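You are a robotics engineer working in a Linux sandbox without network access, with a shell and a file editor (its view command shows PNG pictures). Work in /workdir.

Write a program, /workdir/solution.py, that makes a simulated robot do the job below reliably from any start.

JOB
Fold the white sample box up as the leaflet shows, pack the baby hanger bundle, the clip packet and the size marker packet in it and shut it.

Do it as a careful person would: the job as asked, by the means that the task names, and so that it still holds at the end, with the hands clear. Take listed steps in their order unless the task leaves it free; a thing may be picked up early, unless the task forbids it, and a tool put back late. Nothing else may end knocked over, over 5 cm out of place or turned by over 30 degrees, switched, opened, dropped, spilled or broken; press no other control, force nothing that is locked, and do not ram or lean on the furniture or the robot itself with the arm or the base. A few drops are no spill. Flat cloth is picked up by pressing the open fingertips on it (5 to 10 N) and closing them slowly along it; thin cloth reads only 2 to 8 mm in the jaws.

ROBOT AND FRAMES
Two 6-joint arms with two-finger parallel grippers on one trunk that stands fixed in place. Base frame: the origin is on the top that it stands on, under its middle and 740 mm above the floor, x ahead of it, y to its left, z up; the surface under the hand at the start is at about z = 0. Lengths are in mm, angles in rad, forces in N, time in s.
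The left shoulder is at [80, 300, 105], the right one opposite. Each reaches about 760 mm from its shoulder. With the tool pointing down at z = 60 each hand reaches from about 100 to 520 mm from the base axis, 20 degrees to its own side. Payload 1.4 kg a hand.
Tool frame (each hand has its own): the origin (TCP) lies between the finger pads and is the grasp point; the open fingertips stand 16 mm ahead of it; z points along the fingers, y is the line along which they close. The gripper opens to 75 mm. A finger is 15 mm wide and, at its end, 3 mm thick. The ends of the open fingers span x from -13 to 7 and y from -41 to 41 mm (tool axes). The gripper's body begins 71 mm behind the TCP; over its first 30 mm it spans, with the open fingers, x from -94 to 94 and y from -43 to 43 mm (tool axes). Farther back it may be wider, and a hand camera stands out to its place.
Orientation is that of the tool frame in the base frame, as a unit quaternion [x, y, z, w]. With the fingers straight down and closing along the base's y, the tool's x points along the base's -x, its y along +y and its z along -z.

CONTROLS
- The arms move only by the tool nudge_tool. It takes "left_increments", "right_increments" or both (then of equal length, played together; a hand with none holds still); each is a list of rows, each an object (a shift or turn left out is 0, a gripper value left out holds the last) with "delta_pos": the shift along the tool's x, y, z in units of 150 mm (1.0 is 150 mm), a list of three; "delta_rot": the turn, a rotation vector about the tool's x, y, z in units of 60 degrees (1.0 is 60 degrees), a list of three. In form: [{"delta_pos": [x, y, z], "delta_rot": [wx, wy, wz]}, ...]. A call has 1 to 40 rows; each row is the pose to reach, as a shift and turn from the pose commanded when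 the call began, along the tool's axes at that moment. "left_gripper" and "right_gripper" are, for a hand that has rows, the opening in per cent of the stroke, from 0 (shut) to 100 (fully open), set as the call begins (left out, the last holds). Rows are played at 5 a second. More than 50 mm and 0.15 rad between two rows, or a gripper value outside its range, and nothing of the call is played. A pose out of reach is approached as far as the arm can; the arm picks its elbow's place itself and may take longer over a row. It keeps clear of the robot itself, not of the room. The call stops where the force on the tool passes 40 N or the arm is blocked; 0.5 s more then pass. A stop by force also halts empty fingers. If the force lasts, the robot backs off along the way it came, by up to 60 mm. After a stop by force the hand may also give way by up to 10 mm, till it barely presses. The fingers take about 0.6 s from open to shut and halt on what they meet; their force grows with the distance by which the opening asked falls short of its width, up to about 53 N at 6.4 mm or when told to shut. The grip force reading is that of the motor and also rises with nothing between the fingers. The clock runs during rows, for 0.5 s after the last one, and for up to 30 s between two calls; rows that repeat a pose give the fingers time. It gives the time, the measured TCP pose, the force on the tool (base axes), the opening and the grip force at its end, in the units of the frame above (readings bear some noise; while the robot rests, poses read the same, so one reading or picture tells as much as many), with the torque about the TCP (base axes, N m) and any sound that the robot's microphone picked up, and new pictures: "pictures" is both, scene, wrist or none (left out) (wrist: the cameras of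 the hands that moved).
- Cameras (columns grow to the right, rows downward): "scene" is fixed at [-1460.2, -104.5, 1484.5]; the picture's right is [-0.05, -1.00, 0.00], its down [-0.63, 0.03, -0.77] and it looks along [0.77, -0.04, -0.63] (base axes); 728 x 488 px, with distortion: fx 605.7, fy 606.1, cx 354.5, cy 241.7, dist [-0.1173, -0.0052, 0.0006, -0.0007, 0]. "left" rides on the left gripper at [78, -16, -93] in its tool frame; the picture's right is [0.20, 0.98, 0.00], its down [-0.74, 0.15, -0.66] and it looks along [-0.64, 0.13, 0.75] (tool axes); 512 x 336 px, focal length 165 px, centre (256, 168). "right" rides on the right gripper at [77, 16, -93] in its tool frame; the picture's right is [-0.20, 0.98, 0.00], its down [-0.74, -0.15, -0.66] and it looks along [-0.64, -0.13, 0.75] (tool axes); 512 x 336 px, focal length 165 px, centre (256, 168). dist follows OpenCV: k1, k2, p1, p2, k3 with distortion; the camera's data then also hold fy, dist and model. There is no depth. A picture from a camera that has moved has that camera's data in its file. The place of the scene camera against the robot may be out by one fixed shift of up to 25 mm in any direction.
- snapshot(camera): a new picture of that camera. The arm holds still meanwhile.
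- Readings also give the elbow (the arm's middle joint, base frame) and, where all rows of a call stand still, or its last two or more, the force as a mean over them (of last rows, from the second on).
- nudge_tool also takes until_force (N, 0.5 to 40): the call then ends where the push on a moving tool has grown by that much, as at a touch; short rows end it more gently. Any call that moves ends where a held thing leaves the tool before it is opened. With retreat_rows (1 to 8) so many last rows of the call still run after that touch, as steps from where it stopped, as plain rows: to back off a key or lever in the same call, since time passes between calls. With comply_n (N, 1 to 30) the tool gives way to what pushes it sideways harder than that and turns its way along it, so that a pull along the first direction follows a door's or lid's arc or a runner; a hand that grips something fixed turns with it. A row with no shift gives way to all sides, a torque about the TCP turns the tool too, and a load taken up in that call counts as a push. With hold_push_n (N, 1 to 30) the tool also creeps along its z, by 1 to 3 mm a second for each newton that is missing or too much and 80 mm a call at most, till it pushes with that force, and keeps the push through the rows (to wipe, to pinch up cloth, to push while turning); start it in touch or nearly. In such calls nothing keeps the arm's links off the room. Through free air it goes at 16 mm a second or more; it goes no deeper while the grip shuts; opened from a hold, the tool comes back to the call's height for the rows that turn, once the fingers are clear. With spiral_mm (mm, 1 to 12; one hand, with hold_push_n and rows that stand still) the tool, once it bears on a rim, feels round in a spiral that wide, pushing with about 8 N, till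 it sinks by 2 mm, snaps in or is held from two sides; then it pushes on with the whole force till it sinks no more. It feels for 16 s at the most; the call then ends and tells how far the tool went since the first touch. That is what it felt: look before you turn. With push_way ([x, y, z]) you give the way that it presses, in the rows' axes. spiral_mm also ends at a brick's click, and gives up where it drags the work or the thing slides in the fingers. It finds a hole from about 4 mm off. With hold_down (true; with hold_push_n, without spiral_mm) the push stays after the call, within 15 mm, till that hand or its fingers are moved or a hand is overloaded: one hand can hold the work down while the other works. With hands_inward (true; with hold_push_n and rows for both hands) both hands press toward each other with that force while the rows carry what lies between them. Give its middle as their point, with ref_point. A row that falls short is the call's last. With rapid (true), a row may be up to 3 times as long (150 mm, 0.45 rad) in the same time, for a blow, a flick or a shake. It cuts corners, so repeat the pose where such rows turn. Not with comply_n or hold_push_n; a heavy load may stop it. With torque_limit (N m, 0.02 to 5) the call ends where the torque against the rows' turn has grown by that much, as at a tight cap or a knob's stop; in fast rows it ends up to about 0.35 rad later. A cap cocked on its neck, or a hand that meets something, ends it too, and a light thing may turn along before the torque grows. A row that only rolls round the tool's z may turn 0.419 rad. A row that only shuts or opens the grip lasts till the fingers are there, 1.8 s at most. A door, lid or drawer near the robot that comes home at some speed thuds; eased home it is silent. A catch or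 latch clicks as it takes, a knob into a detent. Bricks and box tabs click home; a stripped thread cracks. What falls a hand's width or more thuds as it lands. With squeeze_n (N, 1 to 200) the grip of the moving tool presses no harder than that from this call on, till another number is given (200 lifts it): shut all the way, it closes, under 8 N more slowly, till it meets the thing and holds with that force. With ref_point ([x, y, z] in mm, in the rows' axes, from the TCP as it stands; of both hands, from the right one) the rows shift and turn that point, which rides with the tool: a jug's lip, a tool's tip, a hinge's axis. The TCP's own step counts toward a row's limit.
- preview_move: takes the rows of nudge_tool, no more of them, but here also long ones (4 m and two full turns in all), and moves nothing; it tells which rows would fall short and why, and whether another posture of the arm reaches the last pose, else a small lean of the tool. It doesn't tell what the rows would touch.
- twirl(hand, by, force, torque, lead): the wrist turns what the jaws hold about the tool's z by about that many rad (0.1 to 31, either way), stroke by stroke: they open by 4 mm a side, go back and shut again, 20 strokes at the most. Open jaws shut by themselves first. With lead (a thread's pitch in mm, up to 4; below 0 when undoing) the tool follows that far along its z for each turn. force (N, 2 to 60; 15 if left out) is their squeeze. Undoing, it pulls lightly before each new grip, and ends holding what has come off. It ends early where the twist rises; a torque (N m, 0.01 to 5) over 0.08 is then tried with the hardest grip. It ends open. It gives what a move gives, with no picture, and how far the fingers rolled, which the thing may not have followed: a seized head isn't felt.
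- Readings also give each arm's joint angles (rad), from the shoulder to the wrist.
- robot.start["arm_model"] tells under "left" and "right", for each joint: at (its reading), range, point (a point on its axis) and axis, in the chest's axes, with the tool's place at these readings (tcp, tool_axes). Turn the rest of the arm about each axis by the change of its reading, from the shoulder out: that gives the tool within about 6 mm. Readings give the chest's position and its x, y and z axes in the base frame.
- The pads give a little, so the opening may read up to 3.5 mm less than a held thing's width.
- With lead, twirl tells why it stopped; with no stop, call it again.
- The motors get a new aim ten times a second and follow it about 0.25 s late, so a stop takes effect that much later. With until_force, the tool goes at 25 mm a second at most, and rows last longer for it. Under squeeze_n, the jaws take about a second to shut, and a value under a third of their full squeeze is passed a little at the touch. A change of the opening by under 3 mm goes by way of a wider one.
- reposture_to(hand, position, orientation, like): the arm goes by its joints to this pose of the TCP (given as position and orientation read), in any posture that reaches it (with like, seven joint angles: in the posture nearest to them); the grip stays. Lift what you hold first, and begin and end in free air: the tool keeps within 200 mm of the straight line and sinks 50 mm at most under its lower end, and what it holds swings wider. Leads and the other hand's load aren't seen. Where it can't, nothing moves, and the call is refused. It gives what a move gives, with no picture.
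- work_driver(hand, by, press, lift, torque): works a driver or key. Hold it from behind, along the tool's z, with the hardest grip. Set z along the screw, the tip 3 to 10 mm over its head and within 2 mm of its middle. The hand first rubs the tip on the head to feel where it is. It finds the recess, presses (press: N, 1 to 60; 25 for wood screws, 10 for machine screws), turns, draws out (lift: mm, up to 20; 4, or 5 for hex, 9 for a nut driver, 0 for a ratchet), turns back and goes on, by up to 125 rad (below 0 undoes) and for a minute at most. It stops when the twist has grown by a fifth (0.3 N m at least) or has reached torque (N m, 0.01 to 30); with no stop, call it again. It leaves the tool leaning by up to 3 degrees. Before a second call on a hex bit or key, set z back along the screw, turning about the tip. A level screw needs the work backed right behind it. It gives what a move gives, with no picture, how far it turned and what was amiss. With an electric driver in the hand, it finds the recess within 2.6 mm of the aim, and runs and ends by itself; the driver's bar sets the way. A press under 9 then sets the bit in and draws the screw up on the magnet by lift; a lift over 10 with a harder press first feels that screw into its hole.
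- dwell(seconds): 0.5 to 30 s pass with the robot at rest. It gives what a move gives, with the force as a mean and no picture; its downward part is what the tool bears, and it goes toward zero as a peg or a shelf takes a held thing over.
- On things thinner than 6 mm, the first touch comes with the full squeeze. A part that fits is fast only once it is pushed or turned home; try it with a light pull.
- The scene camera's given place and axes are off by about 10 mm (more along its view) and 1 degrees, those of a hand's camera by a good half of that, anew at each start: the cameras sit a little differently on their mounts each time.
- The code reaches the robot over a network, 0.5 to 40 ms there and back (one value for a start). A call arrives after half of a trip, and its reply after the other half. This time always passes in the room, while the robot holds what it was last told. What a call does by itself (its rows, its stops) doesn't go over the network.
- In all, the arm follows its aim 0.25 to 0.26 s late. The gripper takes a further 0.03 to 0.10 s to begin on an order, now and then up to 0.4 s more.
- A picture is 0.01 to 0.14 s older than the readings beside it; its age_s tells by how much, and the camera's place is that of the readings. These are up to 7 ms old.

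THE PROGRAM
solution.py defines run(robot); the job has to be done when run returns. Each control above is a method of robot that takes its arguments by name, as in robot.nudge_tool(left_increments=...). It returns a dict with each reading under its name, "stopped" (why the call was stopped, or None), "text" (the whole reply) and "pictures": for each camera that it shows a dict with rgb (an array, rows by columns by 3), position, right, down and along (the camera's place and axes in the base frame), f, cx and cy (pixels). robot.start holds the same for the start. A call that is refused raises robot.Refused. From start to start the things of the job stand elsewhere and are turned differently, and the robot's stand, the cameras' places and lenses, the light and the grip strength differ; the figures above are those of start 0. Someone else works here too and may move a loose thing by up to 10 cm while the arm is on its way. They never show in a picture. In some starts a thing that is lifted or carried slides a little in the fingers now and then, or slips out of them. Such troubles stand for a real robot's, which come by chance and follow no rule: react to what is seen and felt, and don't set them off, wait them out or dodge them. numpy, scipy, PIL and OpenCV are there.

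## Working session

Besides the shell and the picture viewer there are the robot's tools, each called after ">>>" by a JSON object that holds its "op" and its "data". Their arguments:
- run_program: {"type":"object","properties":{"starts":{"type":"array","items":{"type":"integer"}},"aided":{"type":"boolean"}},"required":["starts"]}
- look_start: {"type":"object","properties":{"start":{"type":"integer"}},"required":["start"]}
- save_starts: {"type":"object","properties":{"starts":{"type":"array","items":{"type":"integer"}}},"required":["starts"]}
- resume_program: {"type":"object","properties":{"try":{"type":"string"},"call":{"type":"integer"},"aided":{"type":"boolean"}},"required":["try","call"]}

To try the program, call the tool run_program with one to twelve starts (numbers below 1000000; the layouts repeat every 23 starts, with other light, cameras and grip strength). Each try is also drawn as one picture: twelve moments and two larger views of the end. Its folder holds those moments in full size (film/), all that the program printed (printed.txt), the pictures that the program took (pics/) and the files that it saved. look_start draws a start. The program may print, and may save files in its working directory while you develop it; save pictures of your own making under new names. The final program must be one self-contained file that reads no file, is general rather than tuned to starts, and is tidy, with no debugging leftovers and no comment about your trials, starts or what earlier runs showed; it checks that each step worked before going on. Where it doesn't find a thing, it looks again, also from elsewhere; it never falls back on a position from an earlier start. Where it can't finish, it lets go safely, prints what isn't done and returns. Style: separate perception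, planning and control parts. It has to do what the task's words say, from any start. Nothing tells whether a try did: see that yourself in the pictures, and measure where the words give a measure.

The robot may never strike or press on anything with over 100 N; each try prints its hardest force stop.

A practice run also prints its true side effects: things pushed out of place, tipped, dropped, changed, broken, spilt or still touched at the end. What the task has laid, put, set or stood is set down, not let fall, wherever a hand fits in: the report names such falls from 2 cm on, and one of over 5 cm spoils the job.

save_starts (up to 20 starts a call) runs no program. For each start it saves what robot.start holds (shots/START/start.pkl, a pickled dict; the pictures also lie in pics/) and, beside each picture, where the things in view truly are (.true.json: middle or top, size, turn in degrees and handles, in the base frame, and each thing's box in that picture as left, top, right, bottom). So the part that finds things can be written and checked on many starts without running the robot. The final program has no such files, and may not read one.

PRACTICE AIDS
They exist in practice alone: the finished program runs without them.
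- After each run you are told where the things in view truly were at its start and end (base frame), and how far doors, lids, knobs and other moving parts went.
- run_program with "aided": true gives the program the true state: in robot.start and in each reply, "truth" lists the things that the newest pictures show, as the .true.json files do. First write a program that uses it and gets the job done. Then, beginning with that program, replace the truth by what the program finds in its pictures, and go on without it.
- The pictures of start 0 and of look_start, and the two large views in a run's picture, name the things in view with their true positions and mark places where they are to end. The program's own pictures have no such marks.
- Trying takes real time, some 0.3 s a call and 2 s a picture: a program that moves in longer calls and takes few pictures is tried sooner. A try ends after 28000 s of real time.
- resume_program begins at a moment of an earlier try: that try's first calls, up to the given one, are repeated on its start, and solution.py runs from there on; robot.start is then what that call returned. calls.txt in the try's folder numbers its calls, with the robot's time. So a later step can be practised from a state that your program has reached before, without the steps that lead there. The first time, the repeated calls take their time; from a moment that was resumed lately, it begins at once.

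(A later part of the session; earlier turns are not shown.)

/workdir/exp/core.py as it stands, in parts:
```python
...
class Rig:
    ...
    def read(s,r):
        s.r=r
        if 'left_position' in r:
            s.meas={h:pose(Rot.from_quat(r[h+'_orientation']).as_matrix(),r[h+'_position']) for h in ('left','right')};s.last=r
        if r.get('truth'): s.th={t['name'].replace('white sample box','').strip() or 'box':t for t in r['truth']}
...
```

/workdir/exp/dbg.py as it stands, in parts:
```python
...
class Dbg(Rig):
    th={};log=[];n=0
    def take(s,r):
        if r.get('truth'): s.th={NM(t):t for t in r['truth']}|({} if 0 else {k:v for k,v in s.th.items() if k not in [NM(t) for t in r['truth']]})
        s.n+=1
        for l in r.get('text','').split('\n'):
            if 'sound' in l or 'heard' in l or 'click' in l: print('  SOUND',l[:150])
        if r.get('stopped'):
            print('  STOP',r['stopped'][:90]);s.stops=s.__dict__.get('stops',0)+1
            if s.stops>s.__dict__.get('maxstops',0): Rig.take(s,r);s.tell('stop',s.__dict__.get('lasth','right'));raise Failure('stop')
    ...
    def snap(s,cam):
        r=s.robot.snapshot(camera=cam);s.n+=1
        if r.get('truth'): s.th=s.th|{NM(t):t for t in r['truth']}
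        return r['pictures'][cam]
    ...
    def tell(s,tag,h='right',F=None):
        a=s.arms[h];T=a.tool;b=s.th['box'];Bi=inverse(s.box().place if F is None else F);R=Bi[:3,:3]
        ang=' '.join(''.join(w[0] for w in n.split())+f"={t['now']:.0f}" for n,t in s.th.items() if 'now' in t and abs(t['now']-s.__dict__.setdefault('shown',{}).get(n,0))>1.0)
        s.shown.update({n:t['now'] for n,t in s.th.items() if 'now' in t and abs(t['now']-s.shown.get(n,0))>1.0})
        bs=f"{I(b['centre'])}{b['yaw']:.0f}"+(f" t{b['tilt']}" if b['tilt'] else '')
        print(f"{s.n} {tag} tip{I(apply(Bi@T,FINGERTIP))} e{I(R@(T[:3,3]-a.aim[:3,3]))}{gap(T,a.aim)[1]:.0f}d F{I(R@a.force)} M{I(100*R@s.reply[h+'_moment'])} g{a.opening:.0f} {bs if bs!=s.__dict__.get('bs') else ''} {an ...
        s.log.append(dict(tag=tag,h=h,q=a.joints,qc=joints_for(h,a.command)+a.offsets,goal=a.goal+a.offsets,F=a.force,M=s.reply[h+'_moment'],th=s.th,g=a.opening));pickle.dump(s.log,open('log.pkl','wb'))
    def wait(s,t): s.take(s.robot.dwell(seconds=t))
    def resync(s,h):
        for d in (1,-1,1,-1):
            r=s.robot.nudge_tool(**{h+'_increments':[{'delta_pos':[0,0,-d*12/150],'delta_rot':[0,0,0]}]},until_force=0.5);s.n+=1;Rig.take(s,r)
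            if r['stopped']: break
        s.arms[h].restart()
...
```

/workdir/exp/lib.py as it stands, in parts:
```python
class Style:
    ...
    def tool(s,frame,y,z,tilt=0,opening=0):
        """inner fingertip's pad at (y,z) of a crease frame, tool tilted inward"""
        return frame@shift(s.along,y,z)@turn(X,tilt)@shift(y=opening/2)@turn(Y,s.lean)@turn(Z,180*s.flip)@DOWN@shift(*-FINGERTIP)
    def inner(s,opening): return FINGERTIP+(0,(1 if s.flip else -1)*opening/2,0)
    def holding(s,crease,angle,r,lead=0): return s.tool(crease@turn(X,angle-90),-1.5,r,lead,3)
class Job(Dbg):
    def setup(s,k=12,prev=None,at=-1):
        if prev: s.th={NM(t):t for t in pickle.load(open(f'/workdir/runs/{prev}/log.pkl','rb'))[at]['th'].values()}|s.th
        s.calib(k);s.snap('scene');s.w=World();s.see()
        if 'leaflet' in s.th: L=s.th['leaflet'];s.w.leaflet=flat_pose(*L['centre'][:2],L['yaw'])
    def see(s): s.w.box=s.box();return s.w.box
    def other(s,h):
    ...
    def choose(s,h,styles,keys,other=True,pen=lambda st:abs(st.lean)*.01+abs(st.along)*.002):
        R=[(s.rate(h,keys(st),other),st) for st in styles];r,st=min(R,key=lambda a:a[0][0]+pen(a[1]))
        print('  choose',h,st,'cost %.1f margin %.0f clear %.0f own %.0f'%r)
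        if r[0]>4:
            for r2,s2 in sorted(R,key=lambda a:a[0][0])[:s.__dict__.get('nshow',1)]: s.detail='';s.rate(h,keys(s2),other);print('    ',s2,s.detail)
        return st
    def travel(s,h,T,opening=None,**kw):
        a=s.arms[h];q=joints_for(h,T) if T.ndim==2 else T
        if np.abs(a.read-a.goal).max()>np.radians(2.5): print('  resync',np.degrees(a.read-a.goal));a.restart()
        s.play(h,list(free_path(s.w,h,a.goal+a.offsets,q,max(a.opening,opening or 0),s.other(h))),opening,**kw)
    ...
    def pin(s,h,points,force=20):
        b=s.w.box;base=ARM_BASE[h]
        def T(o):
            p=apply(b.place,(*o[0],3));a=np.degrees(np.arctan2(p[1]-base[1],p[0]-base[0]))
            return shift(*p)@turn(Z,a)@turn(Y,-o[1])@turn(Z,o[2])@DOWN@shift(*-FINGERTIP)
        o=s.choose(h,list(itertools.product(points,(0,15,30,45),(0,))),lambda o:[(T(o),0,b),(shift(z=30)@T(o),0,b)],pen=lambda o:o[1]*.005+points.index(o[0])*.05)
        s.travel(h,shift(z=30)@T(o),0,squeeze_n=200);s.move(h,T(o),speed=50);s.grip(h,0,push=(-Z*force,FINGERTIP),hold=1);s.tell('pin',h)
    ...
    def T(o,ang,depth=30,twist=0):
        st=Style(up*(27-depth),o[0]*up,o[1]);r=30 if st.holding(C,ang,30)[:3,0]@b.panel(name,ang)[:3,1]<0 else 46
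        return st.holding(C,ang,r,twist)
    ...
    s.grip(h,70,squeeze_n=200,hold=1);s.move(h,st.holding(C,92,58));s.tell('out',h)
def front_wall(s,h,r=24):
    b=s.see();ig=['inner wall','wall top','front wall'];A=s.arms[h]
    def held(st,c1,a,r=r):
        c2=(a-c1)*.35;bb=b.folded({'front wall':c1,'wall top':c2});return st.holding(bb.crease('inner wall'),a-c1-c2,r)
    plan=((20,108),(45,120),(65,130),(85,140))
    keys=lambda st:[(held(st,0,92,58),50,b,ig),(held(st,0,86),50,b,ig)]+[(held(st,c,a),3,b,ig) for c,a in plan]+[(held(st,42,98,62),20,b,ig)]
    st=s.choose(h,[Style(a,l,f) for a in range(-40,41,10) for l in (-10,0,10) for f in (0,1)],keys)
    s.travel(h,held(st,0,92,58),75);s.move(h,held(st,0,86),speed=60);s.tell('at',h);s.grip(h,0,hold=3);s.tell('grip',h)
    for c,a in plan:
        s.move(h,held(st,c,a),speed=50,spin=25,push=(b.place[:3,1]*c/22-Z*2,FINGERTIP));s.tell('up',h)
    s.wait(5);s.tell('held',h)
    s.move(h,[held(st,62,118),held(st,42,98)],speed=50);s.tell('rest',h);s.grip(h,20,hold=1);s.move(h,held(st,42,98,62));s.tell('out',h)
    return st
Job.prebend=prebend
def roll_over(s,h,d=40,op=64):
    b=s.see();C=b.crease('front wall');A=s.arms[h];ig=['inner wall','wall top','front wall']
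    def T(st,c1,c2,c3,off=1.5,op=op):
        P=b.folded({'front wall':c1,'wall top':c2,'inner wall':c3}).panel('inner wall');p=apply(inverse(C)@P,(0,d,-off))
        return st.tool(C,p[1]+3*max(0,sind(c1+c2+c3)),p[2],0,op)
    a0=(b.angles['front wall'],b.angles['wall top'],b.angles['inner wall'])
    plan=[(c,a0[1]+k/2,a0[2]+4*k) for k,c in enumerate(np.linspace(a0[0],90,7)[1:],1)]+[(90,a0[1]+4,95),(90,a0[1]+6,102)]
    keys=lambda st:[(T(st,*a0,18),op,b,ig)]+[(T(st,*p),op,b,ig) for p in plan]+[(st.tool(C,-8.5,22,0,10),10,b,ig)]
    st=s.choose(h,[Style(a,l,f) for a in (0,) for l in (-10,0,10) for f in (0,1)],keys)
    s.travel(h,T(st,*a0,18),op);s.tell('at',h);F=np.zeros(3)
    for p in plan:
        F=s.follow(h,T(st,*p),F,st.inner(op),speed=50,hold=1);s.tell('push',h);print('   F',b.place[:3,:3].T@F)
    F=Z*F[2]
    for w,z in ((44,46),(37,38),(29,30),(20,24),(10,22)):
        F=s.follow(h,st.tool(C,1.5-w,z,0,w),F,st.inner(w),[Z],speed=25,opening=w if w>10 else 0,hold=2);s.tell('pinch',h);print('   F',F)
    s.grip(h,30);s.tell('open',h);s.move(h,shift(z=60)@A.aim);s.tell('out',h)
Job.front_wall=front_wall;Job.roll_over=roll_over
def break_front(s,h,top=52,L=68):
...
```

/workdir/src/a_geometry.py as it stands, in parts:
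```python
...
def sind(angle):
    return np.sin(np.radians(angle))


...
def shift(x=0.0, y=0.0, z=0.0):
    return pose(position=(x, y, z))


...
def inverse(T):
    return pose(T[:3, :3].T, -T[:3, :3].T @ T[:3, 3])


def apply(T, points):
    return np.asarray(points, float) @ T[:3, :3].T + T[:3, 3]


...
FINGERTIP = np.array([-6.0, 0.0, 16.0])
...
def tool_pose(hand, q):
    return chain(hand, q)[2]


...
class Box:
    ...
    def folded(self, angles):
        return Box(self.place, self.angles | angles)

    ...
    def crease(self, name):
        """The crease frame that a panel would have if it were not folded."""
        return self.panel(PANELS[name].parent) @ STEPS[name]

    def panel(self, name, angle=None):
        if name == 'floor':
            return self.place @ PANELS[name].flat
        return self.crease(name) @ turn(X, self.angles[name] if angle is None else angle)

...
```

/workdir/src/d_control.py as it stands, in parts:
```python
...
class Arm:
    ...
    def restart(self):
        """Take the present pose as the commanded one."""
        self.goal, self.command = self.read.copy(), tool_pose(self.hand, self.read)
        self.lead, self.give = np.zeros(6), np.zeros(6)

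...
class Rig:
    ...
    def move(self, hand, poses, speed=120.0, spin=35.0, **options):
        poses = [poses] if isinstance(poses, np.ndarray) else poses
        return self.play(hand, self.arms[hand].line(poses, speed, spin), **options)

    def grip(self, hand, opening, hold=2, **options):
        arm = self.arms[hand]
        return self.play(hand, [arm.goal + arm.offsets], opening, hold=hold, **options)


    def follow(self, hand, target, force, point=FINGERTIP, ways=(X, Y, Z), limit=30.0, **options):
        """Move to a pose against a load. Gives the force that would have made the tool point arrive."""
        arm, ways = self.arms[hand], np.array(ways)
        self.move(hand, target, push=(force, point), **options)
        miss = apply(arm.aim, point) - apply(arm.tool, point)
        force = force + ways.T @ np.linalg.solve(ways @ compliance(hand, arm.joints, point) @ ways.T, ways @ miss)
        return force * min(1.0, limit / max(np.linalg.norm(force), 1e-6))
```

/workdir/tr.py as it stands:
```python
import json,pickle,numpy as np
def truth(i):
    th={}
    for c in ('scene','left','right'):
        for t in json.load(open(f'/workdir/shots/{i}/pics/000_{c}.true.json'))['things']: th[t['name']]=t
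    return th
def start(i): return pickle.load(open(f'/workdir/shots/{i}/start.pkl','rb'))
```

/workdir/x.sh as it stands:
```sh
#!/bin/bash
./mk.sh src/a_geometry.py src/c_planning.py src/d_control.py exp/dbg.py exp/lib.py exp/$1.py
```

```bash
cd /workdir; head -16 runs/033_start12/printed.txt
```

```text
4 s tip[1 -90 85] e[0 0 0]0d F[1 -3 2] M[5 2 2] g30 [301 -390 2]46 iw=68 lfe=83 rfe=84 wt=10 rbe=-15 ls=85 rs=87 lbe=-24
4 left tip[47 232 13] e[0 0 0]0d F[0 1 0] M[1 -3 -2] g0  
  choose right (s20 l0 f1) cost 0.4 margin 9 clear 11 own 20
6 in tip[-26 -121 3] e[-6 12 -9]3d F[0 -6 -1] M[6 1 7] g75  iw=72
7 at tip[-24 -120 0] e[-5 8 -2]2d F[1 -6 4] M[16 1 5] g75 [296 -386 2]46 iw=73
8 press tip[-24 -120 -1] e[-4 8 -4]1d F[0 -3 21] M[91 -7 -1] g75  fw=1
9 pinch tip[-24 -120 -1] e[-4 9 -4]1d F[-1 0 21] M[78 -8 -1] g74  wt=13 iw=76
10 roll tip[-24 -115 7] e[-5 15 -8]3d F[-1 -1 23] M[87 -16 6] g72  fw=21 wt=15
11 roll tip[-25 -117 15] e[-4 11 -8]2d F[-1 0 17] M[51 -15 -1] g62 [294 -383 2]46 fw=32
12 roll tip[-26 -111 21] e[-5 9 -6]2d F[0 4 18] M[63 -36 -16] g62  fw=47 wt=17
13 creep tip[-26 -111 22] e[-5 9 -5]1d F[0 2 17] M[51 -27 -9] g61  
14 back tip[-25 -125 14] e[-4 -3 -1]2d F[0 1 7] M[10 0 -7] g55 [299 -387 2]46 fw=24 wt=14
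16 out tip[-20 -159 94] e[0 -4 -1]2d F[-1 7 -2] M[-8 -1 -4] g75  iw=68 wt=11 fw=20
16 left tip[46 228 13] e[0 0 0]0d F[0 1 0] M[-1 -1 0] g0  
  choose right (s0 l10 f1) cost 0.3 margin 7 clear 23 own 160
  resync [-0.2 -0.9  1.6 -2.5  0.1 -0.1]
```

```bash
cd /workdir
sed -n '222,228p' runs/033_start12/calls.txt
cat > exp/x14.py <<'E'
def main(robot):
    g=Job(robot);g.setup(prev='033_start12',at=10);h='right';A=g.arms[h];g.resync(h);g.arms['left'].restart();g.snap('right');b=g.see();g.tell('s')
    g.move('left',shift(z=30)@g.arms['left'].aim);g.pin('left',[(50,240),(80,200),(0,240),(80,280)],25)
    g.roll_over(h);g.tell('left','left');g.snap('right');g.tell('end')
E
./x.sh x14
```

```text
222 585.3 s dwell
223 586.7 s nudge_tool
224 587.8 s nudge_tool
225 589.5 s nudge_tool
226 592.8 s nudge_tool
227 594.3 s nudge_tool
228 595.5 s nudge_tool
```

>>> {"op": "resume_program", "data": {"try": "033_start12", "call": 225, "aided": true}}

```text
start 12: the program ran to its end; ended at 616 s after 24 calls; force stops 0; side effects: samples lid is still touched; picture: runs/034_start12/film.png
truly, at the start (base frame, mm): white sample box middle [320.0, -315.0, 2.0], turned 53.0 degrees; baby hanger bundle middle [210.0, 102.0, 8.0], turned 49.0 degrees; white sample box inside top [319.0, -314.0, 3.0], turned 53.0 degrees; clip packet middle [310.0, 314.0, 9.0], turned -21.0 degrees; size marker packet middle [537.0, -549.0, 9.0], turned -139.0 degrees; white sample box right side middle [405.0, -203.0, 2.0], turned to 0.0 degrees (shut 90.0, open 0.0); white sample box front wall middle [417.0, -388.0, 2.0], turned to -0.0 degrees (shut 90.0, open 0.0); white sample box right front ear middle [499.0, -274.0, 2.0], turned to -0.0 degrees (shut 90.0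, open 0.0); white sample box wall top middle [443.0, -408.0, 2.0], turned to -0.0 degrees (shut 90.0, open 0.0); white sample box inner wall middle [468.0, -427.0, 2.0], turned to -0.0 degrees (shut 90.0, open 0.0); white sample box back wall middle [224.0, -242.0, 2.0], turned to -0.0 degrees (shut 90.0, open 0.0); white sample box right back ear middle [311.0, -132.0, 2.0], turned to 0.0 degrees (shut 90.0, open 0.0); leaflet middle [572.0, -137.0, 133.0], turned -34.0 degrees; white sample box left side middle [236.0, -427.0, 2.0], turned to 0.0 degrees (shut 90.0, open 0.0); white sample box left front ear middle [330.0, -498.0, 2.0], turned to -0.0 degrees (shut 90.0, open 0.0); white sample box left back ear middle [142.0, -356.0, 2.0], turned to 0.0 degrees (shut 90.0, open 0.0)
truly, at the end (base frame, mm): white sample box middle [299.0, -387.0, 2.0], turned 46.0 degrees; baby hanger bundle middle [210.0, 102.0, 8.0], turned 49.0 degrees; white sample box inside top [298.0, -386.0, 3.0], turned 46.0 degrees; clip packet middle [310.0, 314.0, 9.0], turned -21.0 degrees; size marker packet middle [537.0, -549.0, 9.0], turned -139.0 degrees; white sample box inner wall middle [397.0, -481.0, 54.0], turned to 84.8 degrees (shut 90.0, open 0.0); white sample box right lid wing middle [216.0, -127.0, 2.0], turned to 0.5 degrees (shut 90.0, open 0.0); white sample box lid middle [129.0, -223.0, 1.0], turned to 0.0 degrees (shut 90.0, open 0.0); white sample box front wall middle [385.0, -469.0, 13.0], turned to 24.0 degrees (shut 90.0, open 0.0); white sample box wall top middle [406.0, -489.0, 27.0], turned to 11.1 degrees (shut 90.0, open 0.0); white sample box left front ear middle [306.0, -511.0, 33.0], turned to 84.5 degrees (shut 90.0, open 0.0); white sample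 box right front ear middle [423.0, -389.0, 32.0], turned to 85.7 degrees (shut 90.0, open 0.0); white sample box lid flap middle [49.0, -146.0, 2.0], turned to 0.3 degrees (shut 90.0, open 0.0); white sample box right back ear middle [299.0, -219.0, 30.0], turned to -15.1 degrees (shut 90.0, open 0.0); white sample box back wall middle [212.0, -303.0, 2.0], turned to -0.1 degrees (shut 90.0, open 0.0); white sample box left side middle [220.0, -469.0, 31.0], turned to 85.2 degrees (shut 90.0, open 0.0)
truly, parts that move: white sample box right side turns from 90 (shut) to 0 (open) degrees: 0 at the start, 0 to 86.6 on the way, 86.5 at the end; white sample box front wall turns from 90 (shut) to 0 (open) degrees: -0 at the start, -0.5 to 47.7 on the way, 24 at the end; white sample box right front ear turns from 90 (shut) to 0 (open) degrees: -0 at the start, -0 to 89.1 on the way, 85.7 at the end; white sample box wall top turns from 90 (shut) to 0 (open) degrees: -0 at the start, -0 to 19 on the way, 11.1 at the end; white sample box inner wall turns from 90 (shut) to 0 (open) degrees: -0 at the start, -0 to 146.3 on the way, 84.8 at the end; white sample box back wall turns from 90 (shut) to 0 (open) degrees: -0 at the start, -0.1 to -0 on the way, -0.1 at the end; white sample box right back ear turns from 90 (shut) to 0 (open) degrees: 0 at the start, -15.1 to 0 on the way, -15.1 at the end; white sample box left side turns from 90 (shut) to 0 (open) degrees: 0 at the start, 0 to 85.3 on the way, 85.2 at the end
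4 s tip[-22 -152 96] e[0 0 0]0d F[0 3 -1] M[-3 2 -4] g75 [299 -387 2]46 fw=20 wt=11 iw=68 lfe=83 rfe=84 rbe=-15 ls=85 rs=87 lbe=-24
  choose left ((50, 240), 15, 0) cost 0.0 margin 25 clear 24 own 161
8 pin tip[52 247 7] e[2 7 4]1d F[1 0 23] M[15 -6 -7] g0  
  choose right (s0 l10 f1) cost 0.3 margin 7 clear 23 own 160
9 at tip[1 -202 68] e[1 -4 2]1d F[1 -1 0] M[-6 5 3] g64  
10 push tip[1 -172 64] e[1 -7 -10]1d F[1 -9 2] M[4 -1 7] g63  iw=72 fw=30
   F [-0.2  0.9  3.9]
11 push tip[1 -154 80] e[1 -7 2]1d F[0 -8 2] M[-4 -3 7] g63  iw=78 wt=13 fw=34
   F [-0.3  1.8  3.4]
12 push tip[-1 -121 77] e[-1 7 -1]3d F[1 -6 1] M[-7 -4 4] g63  iw=69 wt=11 fw=24
   F [-0.2  0.8  3.4]
13 push tip[-2 -108 75] e[-2 2 1]2d F[1 -6 2] M[6 2 4] g63  fw=26
   F [0.1 0.5 2.4]
14 push tip[-1 -99 68] e[-1 -4 1]1d F[0 -7 2] M[-1 2 3] g64  iw=81 wt=12
   F [0.3 1.  1.8]
15 push tip[0 -87 58] e[0 -4 1]1d F[-1 -7 3] M[-1 0 5] g64  iw=99 wt=15
   F [0.4 1.5 1. ]
16 push tip[0 -85 54] e[0 -1 -1]1d F[0 -6 4] M[-2 4 0] g64  iw=105 fw=24
   F [0.3 1.6 1. ]
17 push tip[0 -85 51] e[0 0 3]1d F[0 -1 4] M[-3 5 -2] g64  iw=107 fw=23
   F [ 0.4  1.5 -0.8]
18 pinch tip[0 -87 47] e[0 -15 0]2d F[0 -7 2] M[1 -4 1] g44  iw=114 fw=28 wt=18 lfe=88 rfe=88
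   F [ 0.   0.  -0.2]
19 pinch tip[0 -90 44] e[0 -15 4]3d F[1 -1 4] M[3 -6 -2] g37  iw=117
   F [ 0.   0.  -2.2]
20 pinch tip[0 -92 31] e[-1 -13 0]2d F[0 -1 5] M[0 1 -8] g29  iw=134 fw=24 wt=19 lfe=89 rfe=89
   F [ 0.   0.  -1.9]
21 pinch tip[-1 -94 25] e[-1 -11 0]2d F[0 1 3] M[-3 2 -3] g20  iw=142 fw=22
   F [ 0.   0.  -1.6]
22 pinch tip[0 -98 22] e[0 -9 -1]1d F[-1 5 1] M[-6 2 -1] g0  iw=146
   F [ 0.   0.  -0.8]
23 open tip[-1 -91 23] e[-1 -3 -1]1d F[-1 6 -1] M[-12 0 0] g30  fw=14 wt=17 lfe=85 rfe=86
24 out tip[1 -94 78] e[1 -6 -5]1d F[0 0 -2] M[-8 1 1] g30  iw=86 fw=24 wt=11
24 left tip[52 247 7] e[2 7 4]1d F[1 -1 23] M[12 -7 -2] g0  
25 end tip[1 -94 78] e[1 -6 -5]1d F[0 0 -2] M[-8 1 1] g30
```

```bash
cd /workdir
python3 - <<'E'
s=open('exp/lib.py').read()
i=s.index('def front_wall');j=s.index('Job.prebend=prebend')
s=s[:i]+'''def front_wall(s,h,r=24):
    b=s.see();ig=['inner wall','wall top','front wall'];A=s.arms[h];c0,c2,c3=[b.angles[n] for n in ig[::-1]]
    def held(st,c1,a,r=r):
        bb=b.folded({'front wall':c1});return st.holding(bb.crease('inner wall'),a-c1-c2,r)
    a0=c0+c2+c3;plan=[(c,a0+(142-a0)*k/5) for k,c in enumerate(np.linspace(c0,90,6)[1:],1)]
    keys=lambda st:[(held(st,c0,a0,62),50,b,ig),(held(st,c0,a0),50,b,ig)]+[(held(st,c,a),3,b,ig) for c,a in plan]+[(held(st,48,112,62),20,b,ig)]
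    st=s.choose(h,[Style(a,l,f) for a in range(-40,41,10) for l in (-10,0,10) for f in (0,1)],keys)
    s.travel(h,held(st,c0,a0,62),60);s.move(h,held(st,c0,a0),speed=60);s.tell('at',h);s.grip(h,0,hold=3);s.tell('grip',h);F=np.zeros(3)
    for c,a in plan:
        F=s.follow(h,held(st,c,a),F,speed=50,spin=25,limit=6);s.tell('up',h);print('   F',b.place[:3,:3].T@F)
    s.grip(h,0,push=(F,FINGERTIP),hold=30);s.tell('held',h)
    s.move(h,[held(st,68,126),held(st,48,112)],speed=50);s.tell('rest',h);s.grip(h,24,hold=1);s.move(h,held(st,48,112,62));s.tell('out',h)
    return st
'''+s[j:]
open('exp/lib.py','w').write(s)
E
sed -i 's/g.roll_over(h);g.tell(.left/g.front_wall(h);g.roll_over(h);g.tell('"'"'left/' exp/x14.py; ./x.sh x14; cat exp/x14.py
```

```text
def main(robot):
    g=Job(robot);g.setup(prev='033_start12',at=10);h='right';A=g.arms[h];g.resync(h);g.arms['left'].restart();g.snap('right');b=g.see();g.tell('s')
    g.move('left',shift(z=30)@g.arms['left'].aim);g.pin('left',[(50,240),(80,200),(0,240),(80,280)],25)
    g.front_wall(h);g.roll_over(h);g.tell('left','left');g.snap('right');g.tell('end')
```

>>> {"op": "resume_program", "data": {"try": "033_start12", "call": 225, "aided": true}}

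```text
start 12: the program ran to its end; ended at 639 s after 36 calls; force stops 0; side effects: samples inner is still touched; samples lid is still touched; picture: runs/035_start12/film.png
truly, at the start (base frame, mm): white sample box middle [320.0, -315.0, 2.0], turned 53.0 degrees; baby hanger bundle middle [210.0, 102.0, 8.0], turned 49.0 degrees; white sample box inside top [319.0, -314.0, 3.0], turned 53.0 degrees; clip packet middle [310.0, 314.0, 9.0], turned -21.0 degrees; size marker packet middle [537.0, -549.0, 9.0], turned -139.0 degrees; white sample box right side middle [405.0, -203.0, 2.0], turned to 0.0 degrees (shut 90.0, open 0.0); white sample box front wall middle [417.0, -388.0, 2.0], turned to -0.0 degrees (shut 90.0, open 0.0); white sample box right front ear middle [499.0, -274.0, 2.0], turned to -0.0 degrees (shut 90.0, open 0.0); white sample box wall top middle [443.0, -408.0, 2.0], turned to -0.0 degrees (shut 90.0, open 0.0); white sample box inner wall middle [468.0, -427.0, 2.0], turned to -0.0 degrees (shut 90.0, open 0.0); white sample box back wall middle [224.0, -242.0, 2.0], turned to -0.0 degrees (shut 90.0, open 0.0); white sample box right back ear middle [311.0, -132.0, 2.0], turned to 0.0 degrees (shut 90.0, open 0.0); leaflet middle [572.0, -137.0, 133.0], turned -34.0 degrees; white sample box left side middle [236.0, -427.0, 2.0], turned to 0.0 degrees (shut 90.0, open 0.0); white sample box left front ear middle [330.0, -498.0, 2.0], turned to -0.0 degrees (shut 90.0, open 0.0); white sample box left back ear middle [142.0, -356.0, 2.0], turned to 0.0 degrees (shut 90.0, open 0.0)
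truly, at the end (base frame, mm): white sample box middle [299.0, -387.0, 2.0], turned 46.0 degrees; baby hanger bundle middle [210.0, 102.0, 8.0], turned 49.0 degrees; white sample box inside top [298.0, -386.0, 3.0], turned 46.0 degrees; clip packet middle [310.0, 314.0, 9.0], turned -21.0 degrees; size marker packet middle [537.0, -549.0, 9.0], turned -139.0 degrees; white sample box inner wall middle [392.0, -476.0, 59.0], turned to 84.4 degrees (shut 90.0, open 0.0); white sample box right lid wing middle [216.0, -127.0, 2.0], turned to 0.5 degrees (shut 90.0, open 0.0); white sample box lid middle [129.0, -223.0, 1.0], turned to 0.0 degrees (shut 90.0, open 0.0); white sample box wall top middle [403.0, -486.0, 34.0], turned to 13.0 degrees (shut 90.0, open 0.0); white sample box front wall middle [383.0, -468.0, 17.0], turned to 31.3 degrees (shut 90.0, open 0.0); white sample box left front ear middle [308.0, -512.0, 32.0], turned to 81.1 degrees (shut 90.0, open 0.0); white sample box right front ear middle [423.0, -389.0, 33.0], turned to 85.5 degrees (shut 90.0, open 0.0); white sample box lid flap middle [49.0, -146.0, 2.0], turned to 0.3 degrees (shut 90.0, open 0.0); white sample box right back ear middle [299.0, -218.0, 30.0], turned to -15.1 degrees (shut 90.0, open 0.0); white sample box back wall middle [212.0, -303.0, 2.0], turned to -0.1 degrees (shut 90.0, open 0.0); white sample box left side middle [221.0, -468.0, 31.0], turned to 87.4 degrees (shut 90.0, open 0.0)
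truly, parts that move: white sample box right side turns from 90 (shut) to 0 (open) degrees: 0 at the start, 0 to 86.6 on the way, 85.2 at the end; white sample box front wall turns from 90 (shut) to 0 (open) degrees: -0 at the start, -0.1 to 90.4 on the way, 31.3 at the end; white sample box right front ear turns from 90 (shut) to 0 (open) degrees: -0 at the start, -0 to 90.1 on the way, 85.5 at the end; white sample box wall top turns from 90 (shut) to 0 (open) degrees: -0 at the start, -0 to 18.7 on the way, 13 at the end; white sample box inner wall turns from 90 (shut) to 0 (open) degrees: -0 at the start, -0 to 122.6 on the way, 84.4 at the end; white sample box back wall turns from 90 (shut) to 0 (open) degrees: -0 at the start, -0.2 to 3.8 on the way, -0.1 at the end; white sample box right back ear turns from 90 (shut) to 0 (open) degrees: 0 at the start, -15.1 to 0 on the way, -15.1 at the end; white sample box left side turns from 90 (shut) to 0 (open) degrees: 0 at the start, 0 to 87.5 on the way, 87.4 at the end
=2
   F [-0.   1.4  1.8]
13 up tip[1 -131 76] e[1 -7 4]1d F[1 -5 1] M[5 1 11] g2 [299 -387 11]46 t5 fw=35 l=2 bw=3
   F [0.1 2.8 1.9]
14 up tip[1 -117 87] e[1 -10 8]2d F[2 -6 2] M[5 20 4] g2 [299 -387 14]46 t6 iw=63 fw=46
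   F [0.4 5.1 1.9]
15 up tip[1 -94 87] e[1 -5 5]1d F[1 -7 2] M[-3 2 16] g2 [299 -387 9]46 t4 iw=50 fw=70 l=1 lfe=87 rfe=87 rs=86
   F [0.5 5.7 1.7]
16 up tip[0 -72 82] e[0 -1 1]1d F[3 -6 2] M[-2 29 -18] g2 [299 -387 6]46 t3 iw=40 wt=8 fw=90 lfe=90 rfe=90
   F [0.5 5.4 1.3]
17 held tip[0 -72 82] e[0 -1 1]0d F[3 -6 1] M[-3 16 2] g2  
18 rest tip[0 -128 68] e[0 -3 -5]0d F[-2 3 -2] M[-11 -3 -8] g2 [299 -387 3]46 t1 iw=56 fw=47 lfe=85 rfe=86 bw=1
20 out tip[2 -115 104] e[2 -5 -4]1d F[-1 1 -2] M[-4 -6 9] g24 [299 -387 2]46 
  choose right (s0 l10 f1) cost 0.5 margin 5 clear 23 own 160
21 at tip[1 -173 86] e[1 -1 -8]1d F[-2 8 -5] M[-3 2 -3] g64  
22 push tip[1 -146 81] e[1 -4 -9]1d F[1 -7 1] M[7 6 7] g64  iw=65 wt=10 fw=54
   F [-0.2  0.3  3.9]
23 push tip[0 -132 89] e[0 -3 0]1d F[1 -7 2] M[3 6 5] g64  iw=68 fw=56
   F [-0.2  0.8  3.8]
24 push tip[0 -115 86] e[0 0 0]1d F[0 -8 2] M[5 -2 10] g64  iw=72 wt=11 fw=64 lfe=86
   F [-0.1  0.8  3.5]
25 push tip[0 -103 82] e[0 0 0]1d F[0 -7 2] M[7 1 3] g64  iw=77 fw=69
   F [-0.   0.8  3. ]
26 push tip[0 -91 75] e[-1 0 0]1d F[1 -6 2] M[3 -1 6] g64  iw=82 wt=13 fw=73 lfe=87 rfe=87
   F [0.1 0.7 2.8]
27 push tip[-1 -81 67] e[-1 1 -1]1d F[0 -7 1] M[0 0 5] g64  iw=76 wt=11 fw=58 lfe=85 rfe=86
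   F [0.2 0.6 2.7]
28 push tip[0 -90 61] e[0 -6 5]1d F[-1 -2 4] M[-2 -2 1] g64  iw=79 fw=49
   F [0.5 1.4 0.3]
29 push tip[-1 -92 56] e[-1 -7 6]1d F[-1 -1 5] M[-4 -1 -5] g65  iw=86 wt=13 fw=44
   F [ 0.9  2.2 -2.4]
30 pinch tip[-1 -96 51] e[-1 -24 4]5d F[-2 -7 6] M[-8 2 3] g45  iw=101 wt=16 fw=46
   F [ 0.   0.  -3.5]
31 pinch tip[-1 -106 45] e[-1 -30 6]6d F[0 -2 7] M[-8 1 -6] g37  iw=103 fw=37 lfe=81
   F [ 0.   0.  -5.3]
32 pinch tip[-1 -115 34] e[-1 -35 2]7d F[-1 -4 6] M[-13 8 -3] g30  iw=114 fw=21 wt=17 ls=88
   F [ 0.   0.  -5.4]
33 pinch tip[-1 -117 24] e[0 -33 -1]7d F[-1 -2 4] M[-18 7 -2] g20  iw=123 fw=4 wt=19
   F [ 0.   0.  -4.3]
34 pinch tip[0 -143 40] e[0 -52 17]12d F[-2 -1 8] M[-24 15 -24] g2  iw=95 wt=9 fw=-0
   F [ 0.   0.  -9.7]
35 open tip[0 -123 28] e[0 -34 4]6d F[0 -2 2] M[-17 6 1] g30  iw=106 wt=15
36 out tip[-2 -99 78] e[-2 -11 -5]2d F[0 -1 -1] M[-14 2 5] g30  iw=84 wt=13 fw=31
36 left tip[53 246 7] e[3 6 4]1d F[1 0 23] M[8 -6 -1] g0  
37 end tip[-2 -99 78] e[-2 -11 -5]2d F[0 -1 -1] M[-14 2 5] g30
```

```bash
cd /workdir
python3 - <<'E'
s=open('exp/lib.py').read()
i=s.index('def roll_over');j=s.index('Job.front_wall=front_wall')
s=s[:i]+'''def roll_over(s,h,op=50):
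    b=s.see();C=b.crease('front wall');A=s.arms[h];ig=['inner wall','wall top','front wall']
    def T(o,c1,c2,c3,d,k,off=1.5):
        P=b.folded({'front wall':c1,'wall top':c2,'inner wall':c3}).panel('inner wall');p=apply(inverse(C)@P,(0,d,-off))
        return o[0].tool(C,p[1]+3*max(0,sind(c1+c2+c3)),p[2],o[1]*k,op)
    c1,c2,c3=(b.angles['front wall'],b.angles['wall top'],b.angles['inner wall'])
    plan=[(c,c2+k/2,c3+4*k,17+k,k/5) for k,c in enumerate(np.linspace(c1,90,6)[1:],1)]+[(90,12,78,25,1),(90,13,93,28,1),(90,15,105,31,1)]
    keys=lambda o:[(T(o,c1,c2,c3,17,0,18),op,b,ig)]+[(T(o,*p),op,b,ig) for p in plan]+[(o[0].tool(C,-8.5,22,0,10),10,b,ig)]
    o=s.choose(h,[(Style(a,l,f),t) for a in (0,) for l in (-10,0,10) for f in (0,1) for t in (-15,-10,-5)],keys,pen=lambda o:abs(o[0].lean)*.02+o[1]*.1);st=o[0]
    s.travel(h,T(o,c1,c2,c3,17,0,18),op);s.tell('at',h);F=np.zeros(3)
    for p in plan:
        F=s.follow(h,T(o,*p),F,st.inner(op),speed=50,hold=1,limit=14);s.tell('push',h);print('   F',b.place[:3,:3].T@F)
    for w,z,k in ((31,48,.8),(26,41,.6),(21,35,.4),(16,30,.2),(10,27,0)):
        F=s.follow(h,st.tool(C,1.5-w,z,o[1]*k,w),F,st.inner(w),speed=25,opening=w if w>10 else 0,hold=2,limit=16);s.tell('pinch',h);print('   F',b.place[:3,:3].T@F)
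    s.grip(h,30);s.tell('open',h);s.move(h,shift(z=60)@A.aim);s.tell('out',h)
'''+s[j:]
open('exp/lib.py','w').write(s)
E
cat > exp/x15.py <<'E'
def main(robot):
    g=Job(robot);g.setup(prev='035_start12',at=11);h='right';A=g.arms[h];g.resync(h);g.arms['left'].restart();g.snap('right');b=g.see();g.tell('s')
    g.move('left',shift(z=30)@g.arms['left'].aim);g.pin('left',[(50,240),(80,200),(0,240),(80,280)],25)
    g.roll_over(h);g.tell('left','left');g.snap('right');g.tell('end')
E
./x.sh x15; python3 -c "
import pickle
print([ (i,l['tag']) for i,l in enumerate(pickle.load(open('runs/035_start12/log.pkl','rb')))][:14])"; python3 exp/fake.py 035_start12 11 | head -3; sed -n '240,247p' runs/035_start12/calls.txt
```

```text
[(0, 's'), (1, 'pin'), (2, 'at'), (3, 'grip'), (4, 'up'), (5, 'up'), (6, 'up'), (7, 'up'), (8, 'up'), (9, 'held'), (10, 'rest'), (11, 'out'), (12, 'at'), (13, 'push')]
  choose left ((50, 240), 15, 0) cost 0.0 margin 25 clear 24 own 161
  choose right ((s0 l10 f1), -5) cost 0.1 margin 10 clear 23 own 160
   F [-0.9 -0.3 -0.6]
240 606.0 s nudge_tool
241 612.7 s nudge_tool
242 614.7 s nudge_tool
243 615.8 s nudge_tool
244 616.7 s nudge_tool
245 620.0 s nudge_tool
246 621.4 s nudge_tool
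247 622.5 s nudge_tool
```

>>> {"op": "resume_program", "data": {"try": "035_start12", "call": 244, "aided": true}}

```text
start 12: the program ran to its end; ended at 645 s after 24 calls; force stops 0; side effects: samples lid is still touched; picture: runs/036_start12/film.png
truly, at the start (base frame, mm): white sample box middle [320.0, -315.0, 2.0], turned 53.0 degrees; baby hanger bundle middle [210.0, 102.0, 8.0], turned 49.0 degrees; white sample box inside top [319.0, -314.0, 3.0], turned 53.0 degrees; clip packet middle [310.0, 314.0, 9.0], turned -21.0 degrees; size marker packet middle [537.0, -549.0, 9.0], turned -139.0 degrees; white sample box right side middle [405.0, -203.0, 2.0], turned to 0.0 degrees (shut 90.0, open 0.0); white sample box front wall middle [417.0, -388.0, 2.0], turned to -0.0 degrees (shut 90.0, open 0.0); white sample box right front ear middle [499.0, -274.0, 2.0], turned to -0.0 degrees (shut 90.0, open 0.0); white sample box wall top middle [443.0, -408.0, 2.0], turned to -0.0 degrees (shut 90.0, open 0.0); white sample box inner wall middle [468.0, -427.0, 2.0], turned to -0.0 degrees (shut 90.0, open 0.0); white sample box back wall middle [224.0, -242.0, 2.0], turned to -0.0 degrees (shut 90.0, open 0.0); white sample box right back ear middle [311.0, -132.0, 2.0], turned to 0.0 degrees (shut 90.0, open 0.0); leaflet middle [572.0, -137.0, 133.0], turned -34.0 degrees; white sample box left side middle [236.0, -427.0, 2.0], turned to 0.0 degrees (shut 90.0, open 0.0); white sample box left front ear middle [330.0, -498.0, 2.0], turned to -0.0 degrees (shut 90.0, open 0.0); white sample box left back ear middle [142.0, -356.0, 2.0], turned to 0.0 degrees (shut 90.0, open 0.0)
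truly, at the end (base frame, mm): white sample box middle [299.0, -387.0, 2.0], turned 46.0 degrees; baby hanger bundle middle [210.0, 102.0, 8.0], turned 49.0 degrees; white sample box inside top [298.0, -386.0, 3.0], turned 46.0 degrees; clip packet middle [310.0, 314.0, 9.0], turned -21.0 degrees; size marker packet middle [537.0, -549.0, 9.0], turned -139.0 degrees; white sample box inner wall middle [377.0, -461.0, 71.0], turned to 73.9 degrees (shut 90.0, open 0.0); white sample box right lid wing middle [216.0, -127.0, 2.0], turned to 0.5 degrees (shut 90.0, open 0.0); white sample box wall top middle [393.0, -476.0, 50.0], turned to 16.9 degrees (shut 90.0, open 0.0); white sample box lid middle [129.0, -223.0, 1.0], turned to 0.1 degrees (shut 90.0, open 0.0); white sample box front wall middle [379.0, -463.0, 24.0], turned to 51.6 degrees (shut 90.0, open 0.0); white sample box left front ear middle [307.0, -510.0, 32.0], turned to 85.1 degrees (shut 90.0, open 0.0); white sample box lid flap middle [49.0, -146.0, 2.0], turned to 0.3 degrees (shut 90.0, open 0.0); white sample box right front ear middle [423.0, -389.0, 32.0], turned to 85.7 degrees (shut 90.0, open 0.0); white sample box right back ear middle [299.0, -219.0, 30.0], turned to -15.1 degrees (shut 90.0, open 0.0); white sample box back wall middle [212.0, -303.0, 2.0], turned to -0.1 degrees (shut 90.0, open 0.0); white sample box left side middle [221.0, -468.0, 31.0], turned to 87.2 degrees (shut 90.0, open 0.0)
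truly, parts that move: white sample box right side turns from 90 (shut) to 0 (open) degrees: 0 at the start, 0 to 87.2 on the way, 87.2 at the end; white sample box front wall turns from 90 (shut) to 0 (open) degrees: -0 at the start, -0 to 90.4 on the way, 51.6 at the end; white sample box right front ear turns from 90 (shut) to 0 (open) degrees: -0 at the start, -0 to 90.1 on the way, 85.7 at the end; white sample box wall top turns from 90 (shut) to 0 (open) degrees: -0 at the start, -0 to 39.4 on the way, 16.9 at the end; white sample box inner wall turns from 90 (shut) to 0 (open) degrees: -0 at the start, -0 to 126.3 on the way, 73.9 at the end; white sample box back wall turns from 90 (shut) to 0 (open) degrees: -0 at the start, -0.1 to 3.8 on the way, -0.1 at the end; white sample box right back ear turns from 90 (shut) to 0 (open) degrees: 0 at the start, -15.1 to 0 on the way, -15.1 at the end; white sample box left side turns from 90 (shut) to 0 (open) degrees: 0 at the start, 0 to 87.2 on the way, 87.2 at the end
4 s tip[0 -110 105] e[0 0 0]0d F[0 0 0] M[6 3 3] g24 [299 -387 2]46 iw=55 wt=8 fw=48 lfe=84 rfe=86 rbe=-15 ls=86 rs=86 lbe=-24
  choose left ((50, 240), 15, 0) cost 0.0 margin 25 clear 24 own 161
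8 pin tip[54 248 5] e[4 8 2]2d F[-1 1 26] M[11 -17 3] g0  
  choose right ((s0 l10 f1), -5) cost 0.1 margin 10 clear 23 own 160
9 at tip[0 -173 70] e[0 0 -2]0d F[0 7 -2] M[-3 4 -5] g50  
10 push tip[0 -151 67] e[0 -5 -5]1d F[1 -8 2] M[4 2 7] g50  wt=10 iw=61 fw=55
   F [-0.   0.8  2.3]
11 push tip[0 -133 74] e[0 -1 0]1d F[1 -8 2] M[-6 3 4] g50  iw=67 fw=62 lfe=86
   F [-0.1  0.9  2.5]
12 push tip[0 -120 74] e[0 -1 0]0d F[0 -7 2] M[-7 3 5] g50  iw=69 fw=71 lfe=87 rfe=87
   F [-0.   1.1  2.3]
13 push tip[-1 -106 73] e[-1 0 1]1d F[1 -7 2] M[-1 2 5] g50  wt=12 iw=74 fw=77
   F [0.1 1.1 1.9]
14 push tip[-1 -93 67] e[-1 1 0]0d F[2 -7 2] M[5 5 7] g50  wt=13 iw=81 fw=82 lfe=88 rfe=88
   F [0.4 1.  2.1]
15 push tip[0 -89 66] e[0 1 0]1d F[1 -7 2] M[5 3 10] g50  iw=84
   F [0.3 0.8 2. ]
16 push tip[0 -86 60] e[0 1 2]1d F[0 -7 3] M[6 8 6] g50  wt=14 iw=90 fw=83
   F [0.3 0.7 0.9]
17 push tip[0 -84 51] e[0 3 1]1d F[0 -5 5] M[9 6 7] g50  wt=16 iw=99 fw=85
   F [0.3 0.3 0.2]
18 pinch tip[-1 -81 50] e[-1 -3 1]1d F[0 -6 5] M[12 -2 5] g31  iw=106 fw=86
   F [ 0.5  0.7 -0.5]
19 pinch tip[-1 -81 46] e[-1 -1 4]1d F[0 -4 5] M[11 0 6] g26  iw=116 fw=89
   F [ 0.7  0.7 -2.6]
20 pinch tip[-1 -83 42] e[-1 0 6]1d F[0 -4 7] M[7 -2 5] g21  wt=20 iw=125 fw=90 lfe=90 rfe=90
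   F [ 0.9  0.4 -6. ]
21 pinch tip[-1 -84 41] e[-1 1 10]1d F[0 -3 13] M[16 3 3] g17  wt=25 iw=126
   F [  1.1  -0.3 -11.5]
22 pinch tip[-1 -86 40] e[-1 2 11]1d F[-1 -1 19] M[33 -1 5] g12  wt=39 iw=125 rs=87
   F [  1.2  -1.3 -15.9]
23 open tip[-3 -79 23] e[-2 9 -6]2d F[0 1 0] M[0 -6 2] g30  iw=120 wt=30 ls=87
24 out tip[-1 -88 84] e[-1 0 -4]1d F[0 -1 -2] M[-5 -6 -5] g29  iw=74 wt=17 fw=52 lfe=85 rfe=86
24 left tip[54 248 5] e[4 8 2]2d F[-1 0 27] M[14 -14 3] g0  
25 end tip[-1 -88 84] e[-1 0 -4]1d F[0 -1 -2] M[-5 -6 -5] g29
```

```bash
cd /workdir
python3 - <<'E'
s=open('exp/dbg.py').read()
s=s.replace("th={};log=[];n=0","th={};log=[];n=-1")
s=s.replace("s.log.append(dict(tag=tag,","s.log.append(dict(n=s.n,arms=copy.deepcopy({k:v.__dict__ for k,v in s.arms.items()}),tag=tag,").replace("import pickle","import pickle,copy")
s=s.replace("g{a.opening:.0f} ","g{a.opening:.0f}/{s.reply[h+'_grip_force']:.0f} ")
open('exp/dbg.py','w').write(s)
s=open('exp/lib.py').read()
s=s.replace("    def see(s):","""    def resume(s,prev,call,at=None):
        L=pickle.load(open(f'/workdir/runs/{prev}/log.pkl','rb'))
        if at is None: at=max(i for i,l in enumerate(L) if l['n']==call)
        s.n=call;s.setup(int(prev.split('start')[1]),prev,at);l=L[at]
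        for h,a in s.arms.items():
            if 'arms' in l:
                for k in ('lead','give','goal','command'): setattr(a,k,l['arms'][h][k])
            else:
                m=[x for x in L[:at+1] if x['h']==h and x['tag'] not in ('left',)][-1];a.goal=m['goal']-a.offsets;a.command=tool_pose(h,m['qc']-a.offsets);a.give=m['qc']-m['goal']
    def see(s):""")
open('exp/lib.py','w').write(s)
E
cat > exp/x16.py <<'E'
def main(robot):
    g=Job(robot);g.resume('036_start12',265,15);h='right';A=g.arms[h];g.tell('s');b=g.see();C=b.crease('front wall');st=Style(0,10,1);N=b.place[:3,1]
    g.grip(h,0,push=(-Z*15,FINGERTIP),hold=10);g.tell('more')
    g.move(h,st.tool(C,1.5-24,17,0,24),speed=25,opening=24,push=(N*1.5-Z*3,FINGERTIP),hold=2);g.tell('down')
    g.move(h,st.tool(C,1.5-10,14,0,10),speed=25,opening=0,push=(N*1.5-Z*5,FINGERTIP),hold=6);g.tell('pinch')
    g.grip(h,0,push=(-Z*20,FINGERTIP),hold=5);g.tell('press')
    g.grip(h,24,hold=3);g.tell('open');g.move(h,shift(z=70)@A.aim);g.snap('right');g.tell('end')
E
./x.sh x16; python3 -c "
import pickle
print([ (i,l['tag']) for i,l in enumerate(pickle.load(open('runs/036_start12/log.pkl','rb')))][13:])"; tail -5 runs/036_start12/calls.txt
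```

```text
[(13, 'pinch'), (14, 'pinch'), (15, 'pinch'), (16, 'open'), (17, 'out'), (18, 'left'), (19, 'end')]
264 640.8 s nudge_tool
265 642.4 s nudge_tool
266 643.6 s nudge_tool
267 645.2 s nudge_tool
268 645.3 s snapshot
```

>>> {"op": "resume_program", "data": {"try": "036_start12", "call": 265, "aided": true}}

```text
start 12: the program ran to its end; ended at 654 s after 8 calls; force stops 0; side effects: samples front is still touched; samples inner is still touched; samples lid is still touched; picture: runs/037_start12/film.png
truly, at the start (base frame, mm): white sample box middle [320.0, -315.0, 2.0], turned 53.0 degrees; baby hanger bundle middle [210.0, 102.0, 8.0], turned 49.0 degrees; white sample box inside top [319.0, -314.0, 3.0], turned 53.0 degrees; clip packet middle [310.0, 314.0, 9.0], turned -21.0 degrees; size marker packet middle [537.0, -549.0, 9.0], turned -139.0 degrees; white sample box right side middle [405.0, -203.0, 2.0], turned to 0.0 degrees (shut 90.0, open 0.0); white sample box front wall middle [417.0, -388.0, 2.0], turned to -0.0 degrees (shut 90.0, open 0.0); white sample box right front ear middle [499.0, -274.0, 2.0], turned to -0.0 degrees (shut 90.0, open 0.0); white sample box wall top middle [443.0, -408.0, 2.0], turned to -0.0 degrees (shut 90.0, open 0.0); white sample box inner wall middle [468.0, -427.0, 2.0], turned to -0.0 degrees (shut 90.0, open 0.0); white sample box back wall middle [224.0, -242.0, 2.0], turned to -0.0 degrees (shut 90.0, open 0.0); white sample box right back ear middle [311.0, -132.0, 2.0], turned to 0.0 degrees (shut 90.0, open 0.0); leaflet middle [572.0, -137.0, 133.0], turned -34.0 degrees; white sample box left side middle [236.0, -427.0, 2.0], turned to 0.0 degrees (shut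 90.0, open 0.0); white sample box left front ear middle [330.0, -498.0, 2.0], turned to -0.0 degrees (shut 90.0, open 0.0); white sample box left back ear middle [142.0, -356.0, 2.0], turned to 0.0 degrees (shut 90.0, open 0.0)
truly, at the end (base frame, mm): white sample box middle [295.0, -383.0, 45.0], turned 46.0 degrees; baby hanger bundle middle [210.0, 102.0, 8.0], turned 49.0 degrees; white sample box inside top [293.0, -381.0, 46.0], turned 46.0 degrees; clip packet middle [310.0, 314.0, 9.0], turned -21.0 degrees; size marker packet middle [537.0, -549.0, 9.0], turned -139.0 degrees; white sample box front wall middle [353.0, -438.0, 98.0], turned to 89.6 degrees (shut 90.0, open 0.0); white sample box inner wall middle [343.0, -428.0, 100.0], turned to 117.5 degrees (shut 90.0, open 0.0); white sample box wall top middle [345.0, -431.0, 127.0], turned to 45.9 degrees (shut 90.0, open 0.0); white sample box right lid wing middle [216.0, -127.0, 2.0], turned to 0.5 degrees (shut 90.0, open 0.0); white sample box lid middle [129.0, -223.0, 2.0], turned to 18.3 degrees (shut 90.0, open 0.0); white sample box right front ear middle [408.0, -376.0, 98.0], turned to 89.5 degrees (shut 90.0, open 0.0); white sample box lid flap middle [49.0, -146.0, 2.0], turned to 0.3 degrees (shut 90.0, open 0.0); white sample box left side middle [211.0, -458.0, 73.0], turned to 87.9 degrees (shut 90.0, open 0.0); white sample box right back ear middle [292.0, -213.0, 41.0], turned to -15.1 degrees (shut 90.0, open 0.0); white sample box back wall middle [211.0, -302.0, 11.0], turned to -2.5 degrees (shut 90.0, open 0.0); white sample box right side middle [367.0, -296.0, 73.0], turned to 87.9 degrees (shut 90.0, open 0.0)
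truly, parts that move: white sample box right side turns from 90 (shut) to 0 (open) degrees: 0 at the start, 0 to 87.9 on the way, 87.9 at the end; white sample box front wall turns from 90 (shut) to 0 (open) degrees: -0 at the start, -0 to 90.5 on the way, 89.6 at the end; white sample box right front ear turns from 90 (shut) to 0 (open) degrees: -0 at the start, -0 to 90 on the way, 89.5 at the end; white sample box wall top turns from 90 (shut) to 0 (open) degrees: -0 at the start, -0 to 58.1 on the way, 45.9 at the end; white sample box inner wall turns from 90 (shut) to 0 (open) degrees: -0 at the start, -0 to 126.3 on the way, 117.5 at the end; white sample box back wall turns from 90 (shut) to 0 (open) degrees: -0 at the start, -2.5 to -0 on the way, -2.5 at the end; white sample box right back ear turns from 90 (shut) to 0 (open) degrees: 0 at the start, -15.1 to 0 on the way, -15.1 at the end; white sample box left side turns from 90 (shut) to 0 (open) degrees: 0 at the start, 0 to 87.9 on the way, 87.9 at the end
266 s tip[-1 -86 40] e[-1 2 11]1d F[-1 -1 19] M[29 -3 -1] g12/34 [299 -387 2]46 wt=40 iw=125 fw=90 lfe=90 rfe=90 ls=87 rbe=-15 rs=87 lbe=-24
267 more tip[-1 -88 37] e[-1 0 8]1d F[-1 2 19] M[3 -14 9] g8/50  wt=57 iw=122
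268 down tip[-3 -79 9] e[-2 2 -10]1d F[0 -6 1] M[-1 -4 5] g24/2  iw=120 wt=43
269 pinch tip[-4 -87 8] e[-3 1 -7]1d F[-2 6 2] M[-37 6 6] g8/48  iw=122 wt=57 bw=-1
270 press tip[-4 -88 7] e[-4 0 -8]2d F[-1 5 17] M[-45 -11 8] g8/49 [299 -387 2]46 t1 l=2
271 open tip[-4 -83 2] e[-4 4 -13]3d F[-1 3 -2] M[-1 -1 5] g24/1 [299 -387 2]46 iw=117 wt=48 l=0 bw=-0
273 end tip[-4 -77 69] e[-4 16 -16]5d F[0 7 -10] M[-85 8 11] g26/17 [295 -383 45]46 t16 wt=46 l=18 bw=-2
```

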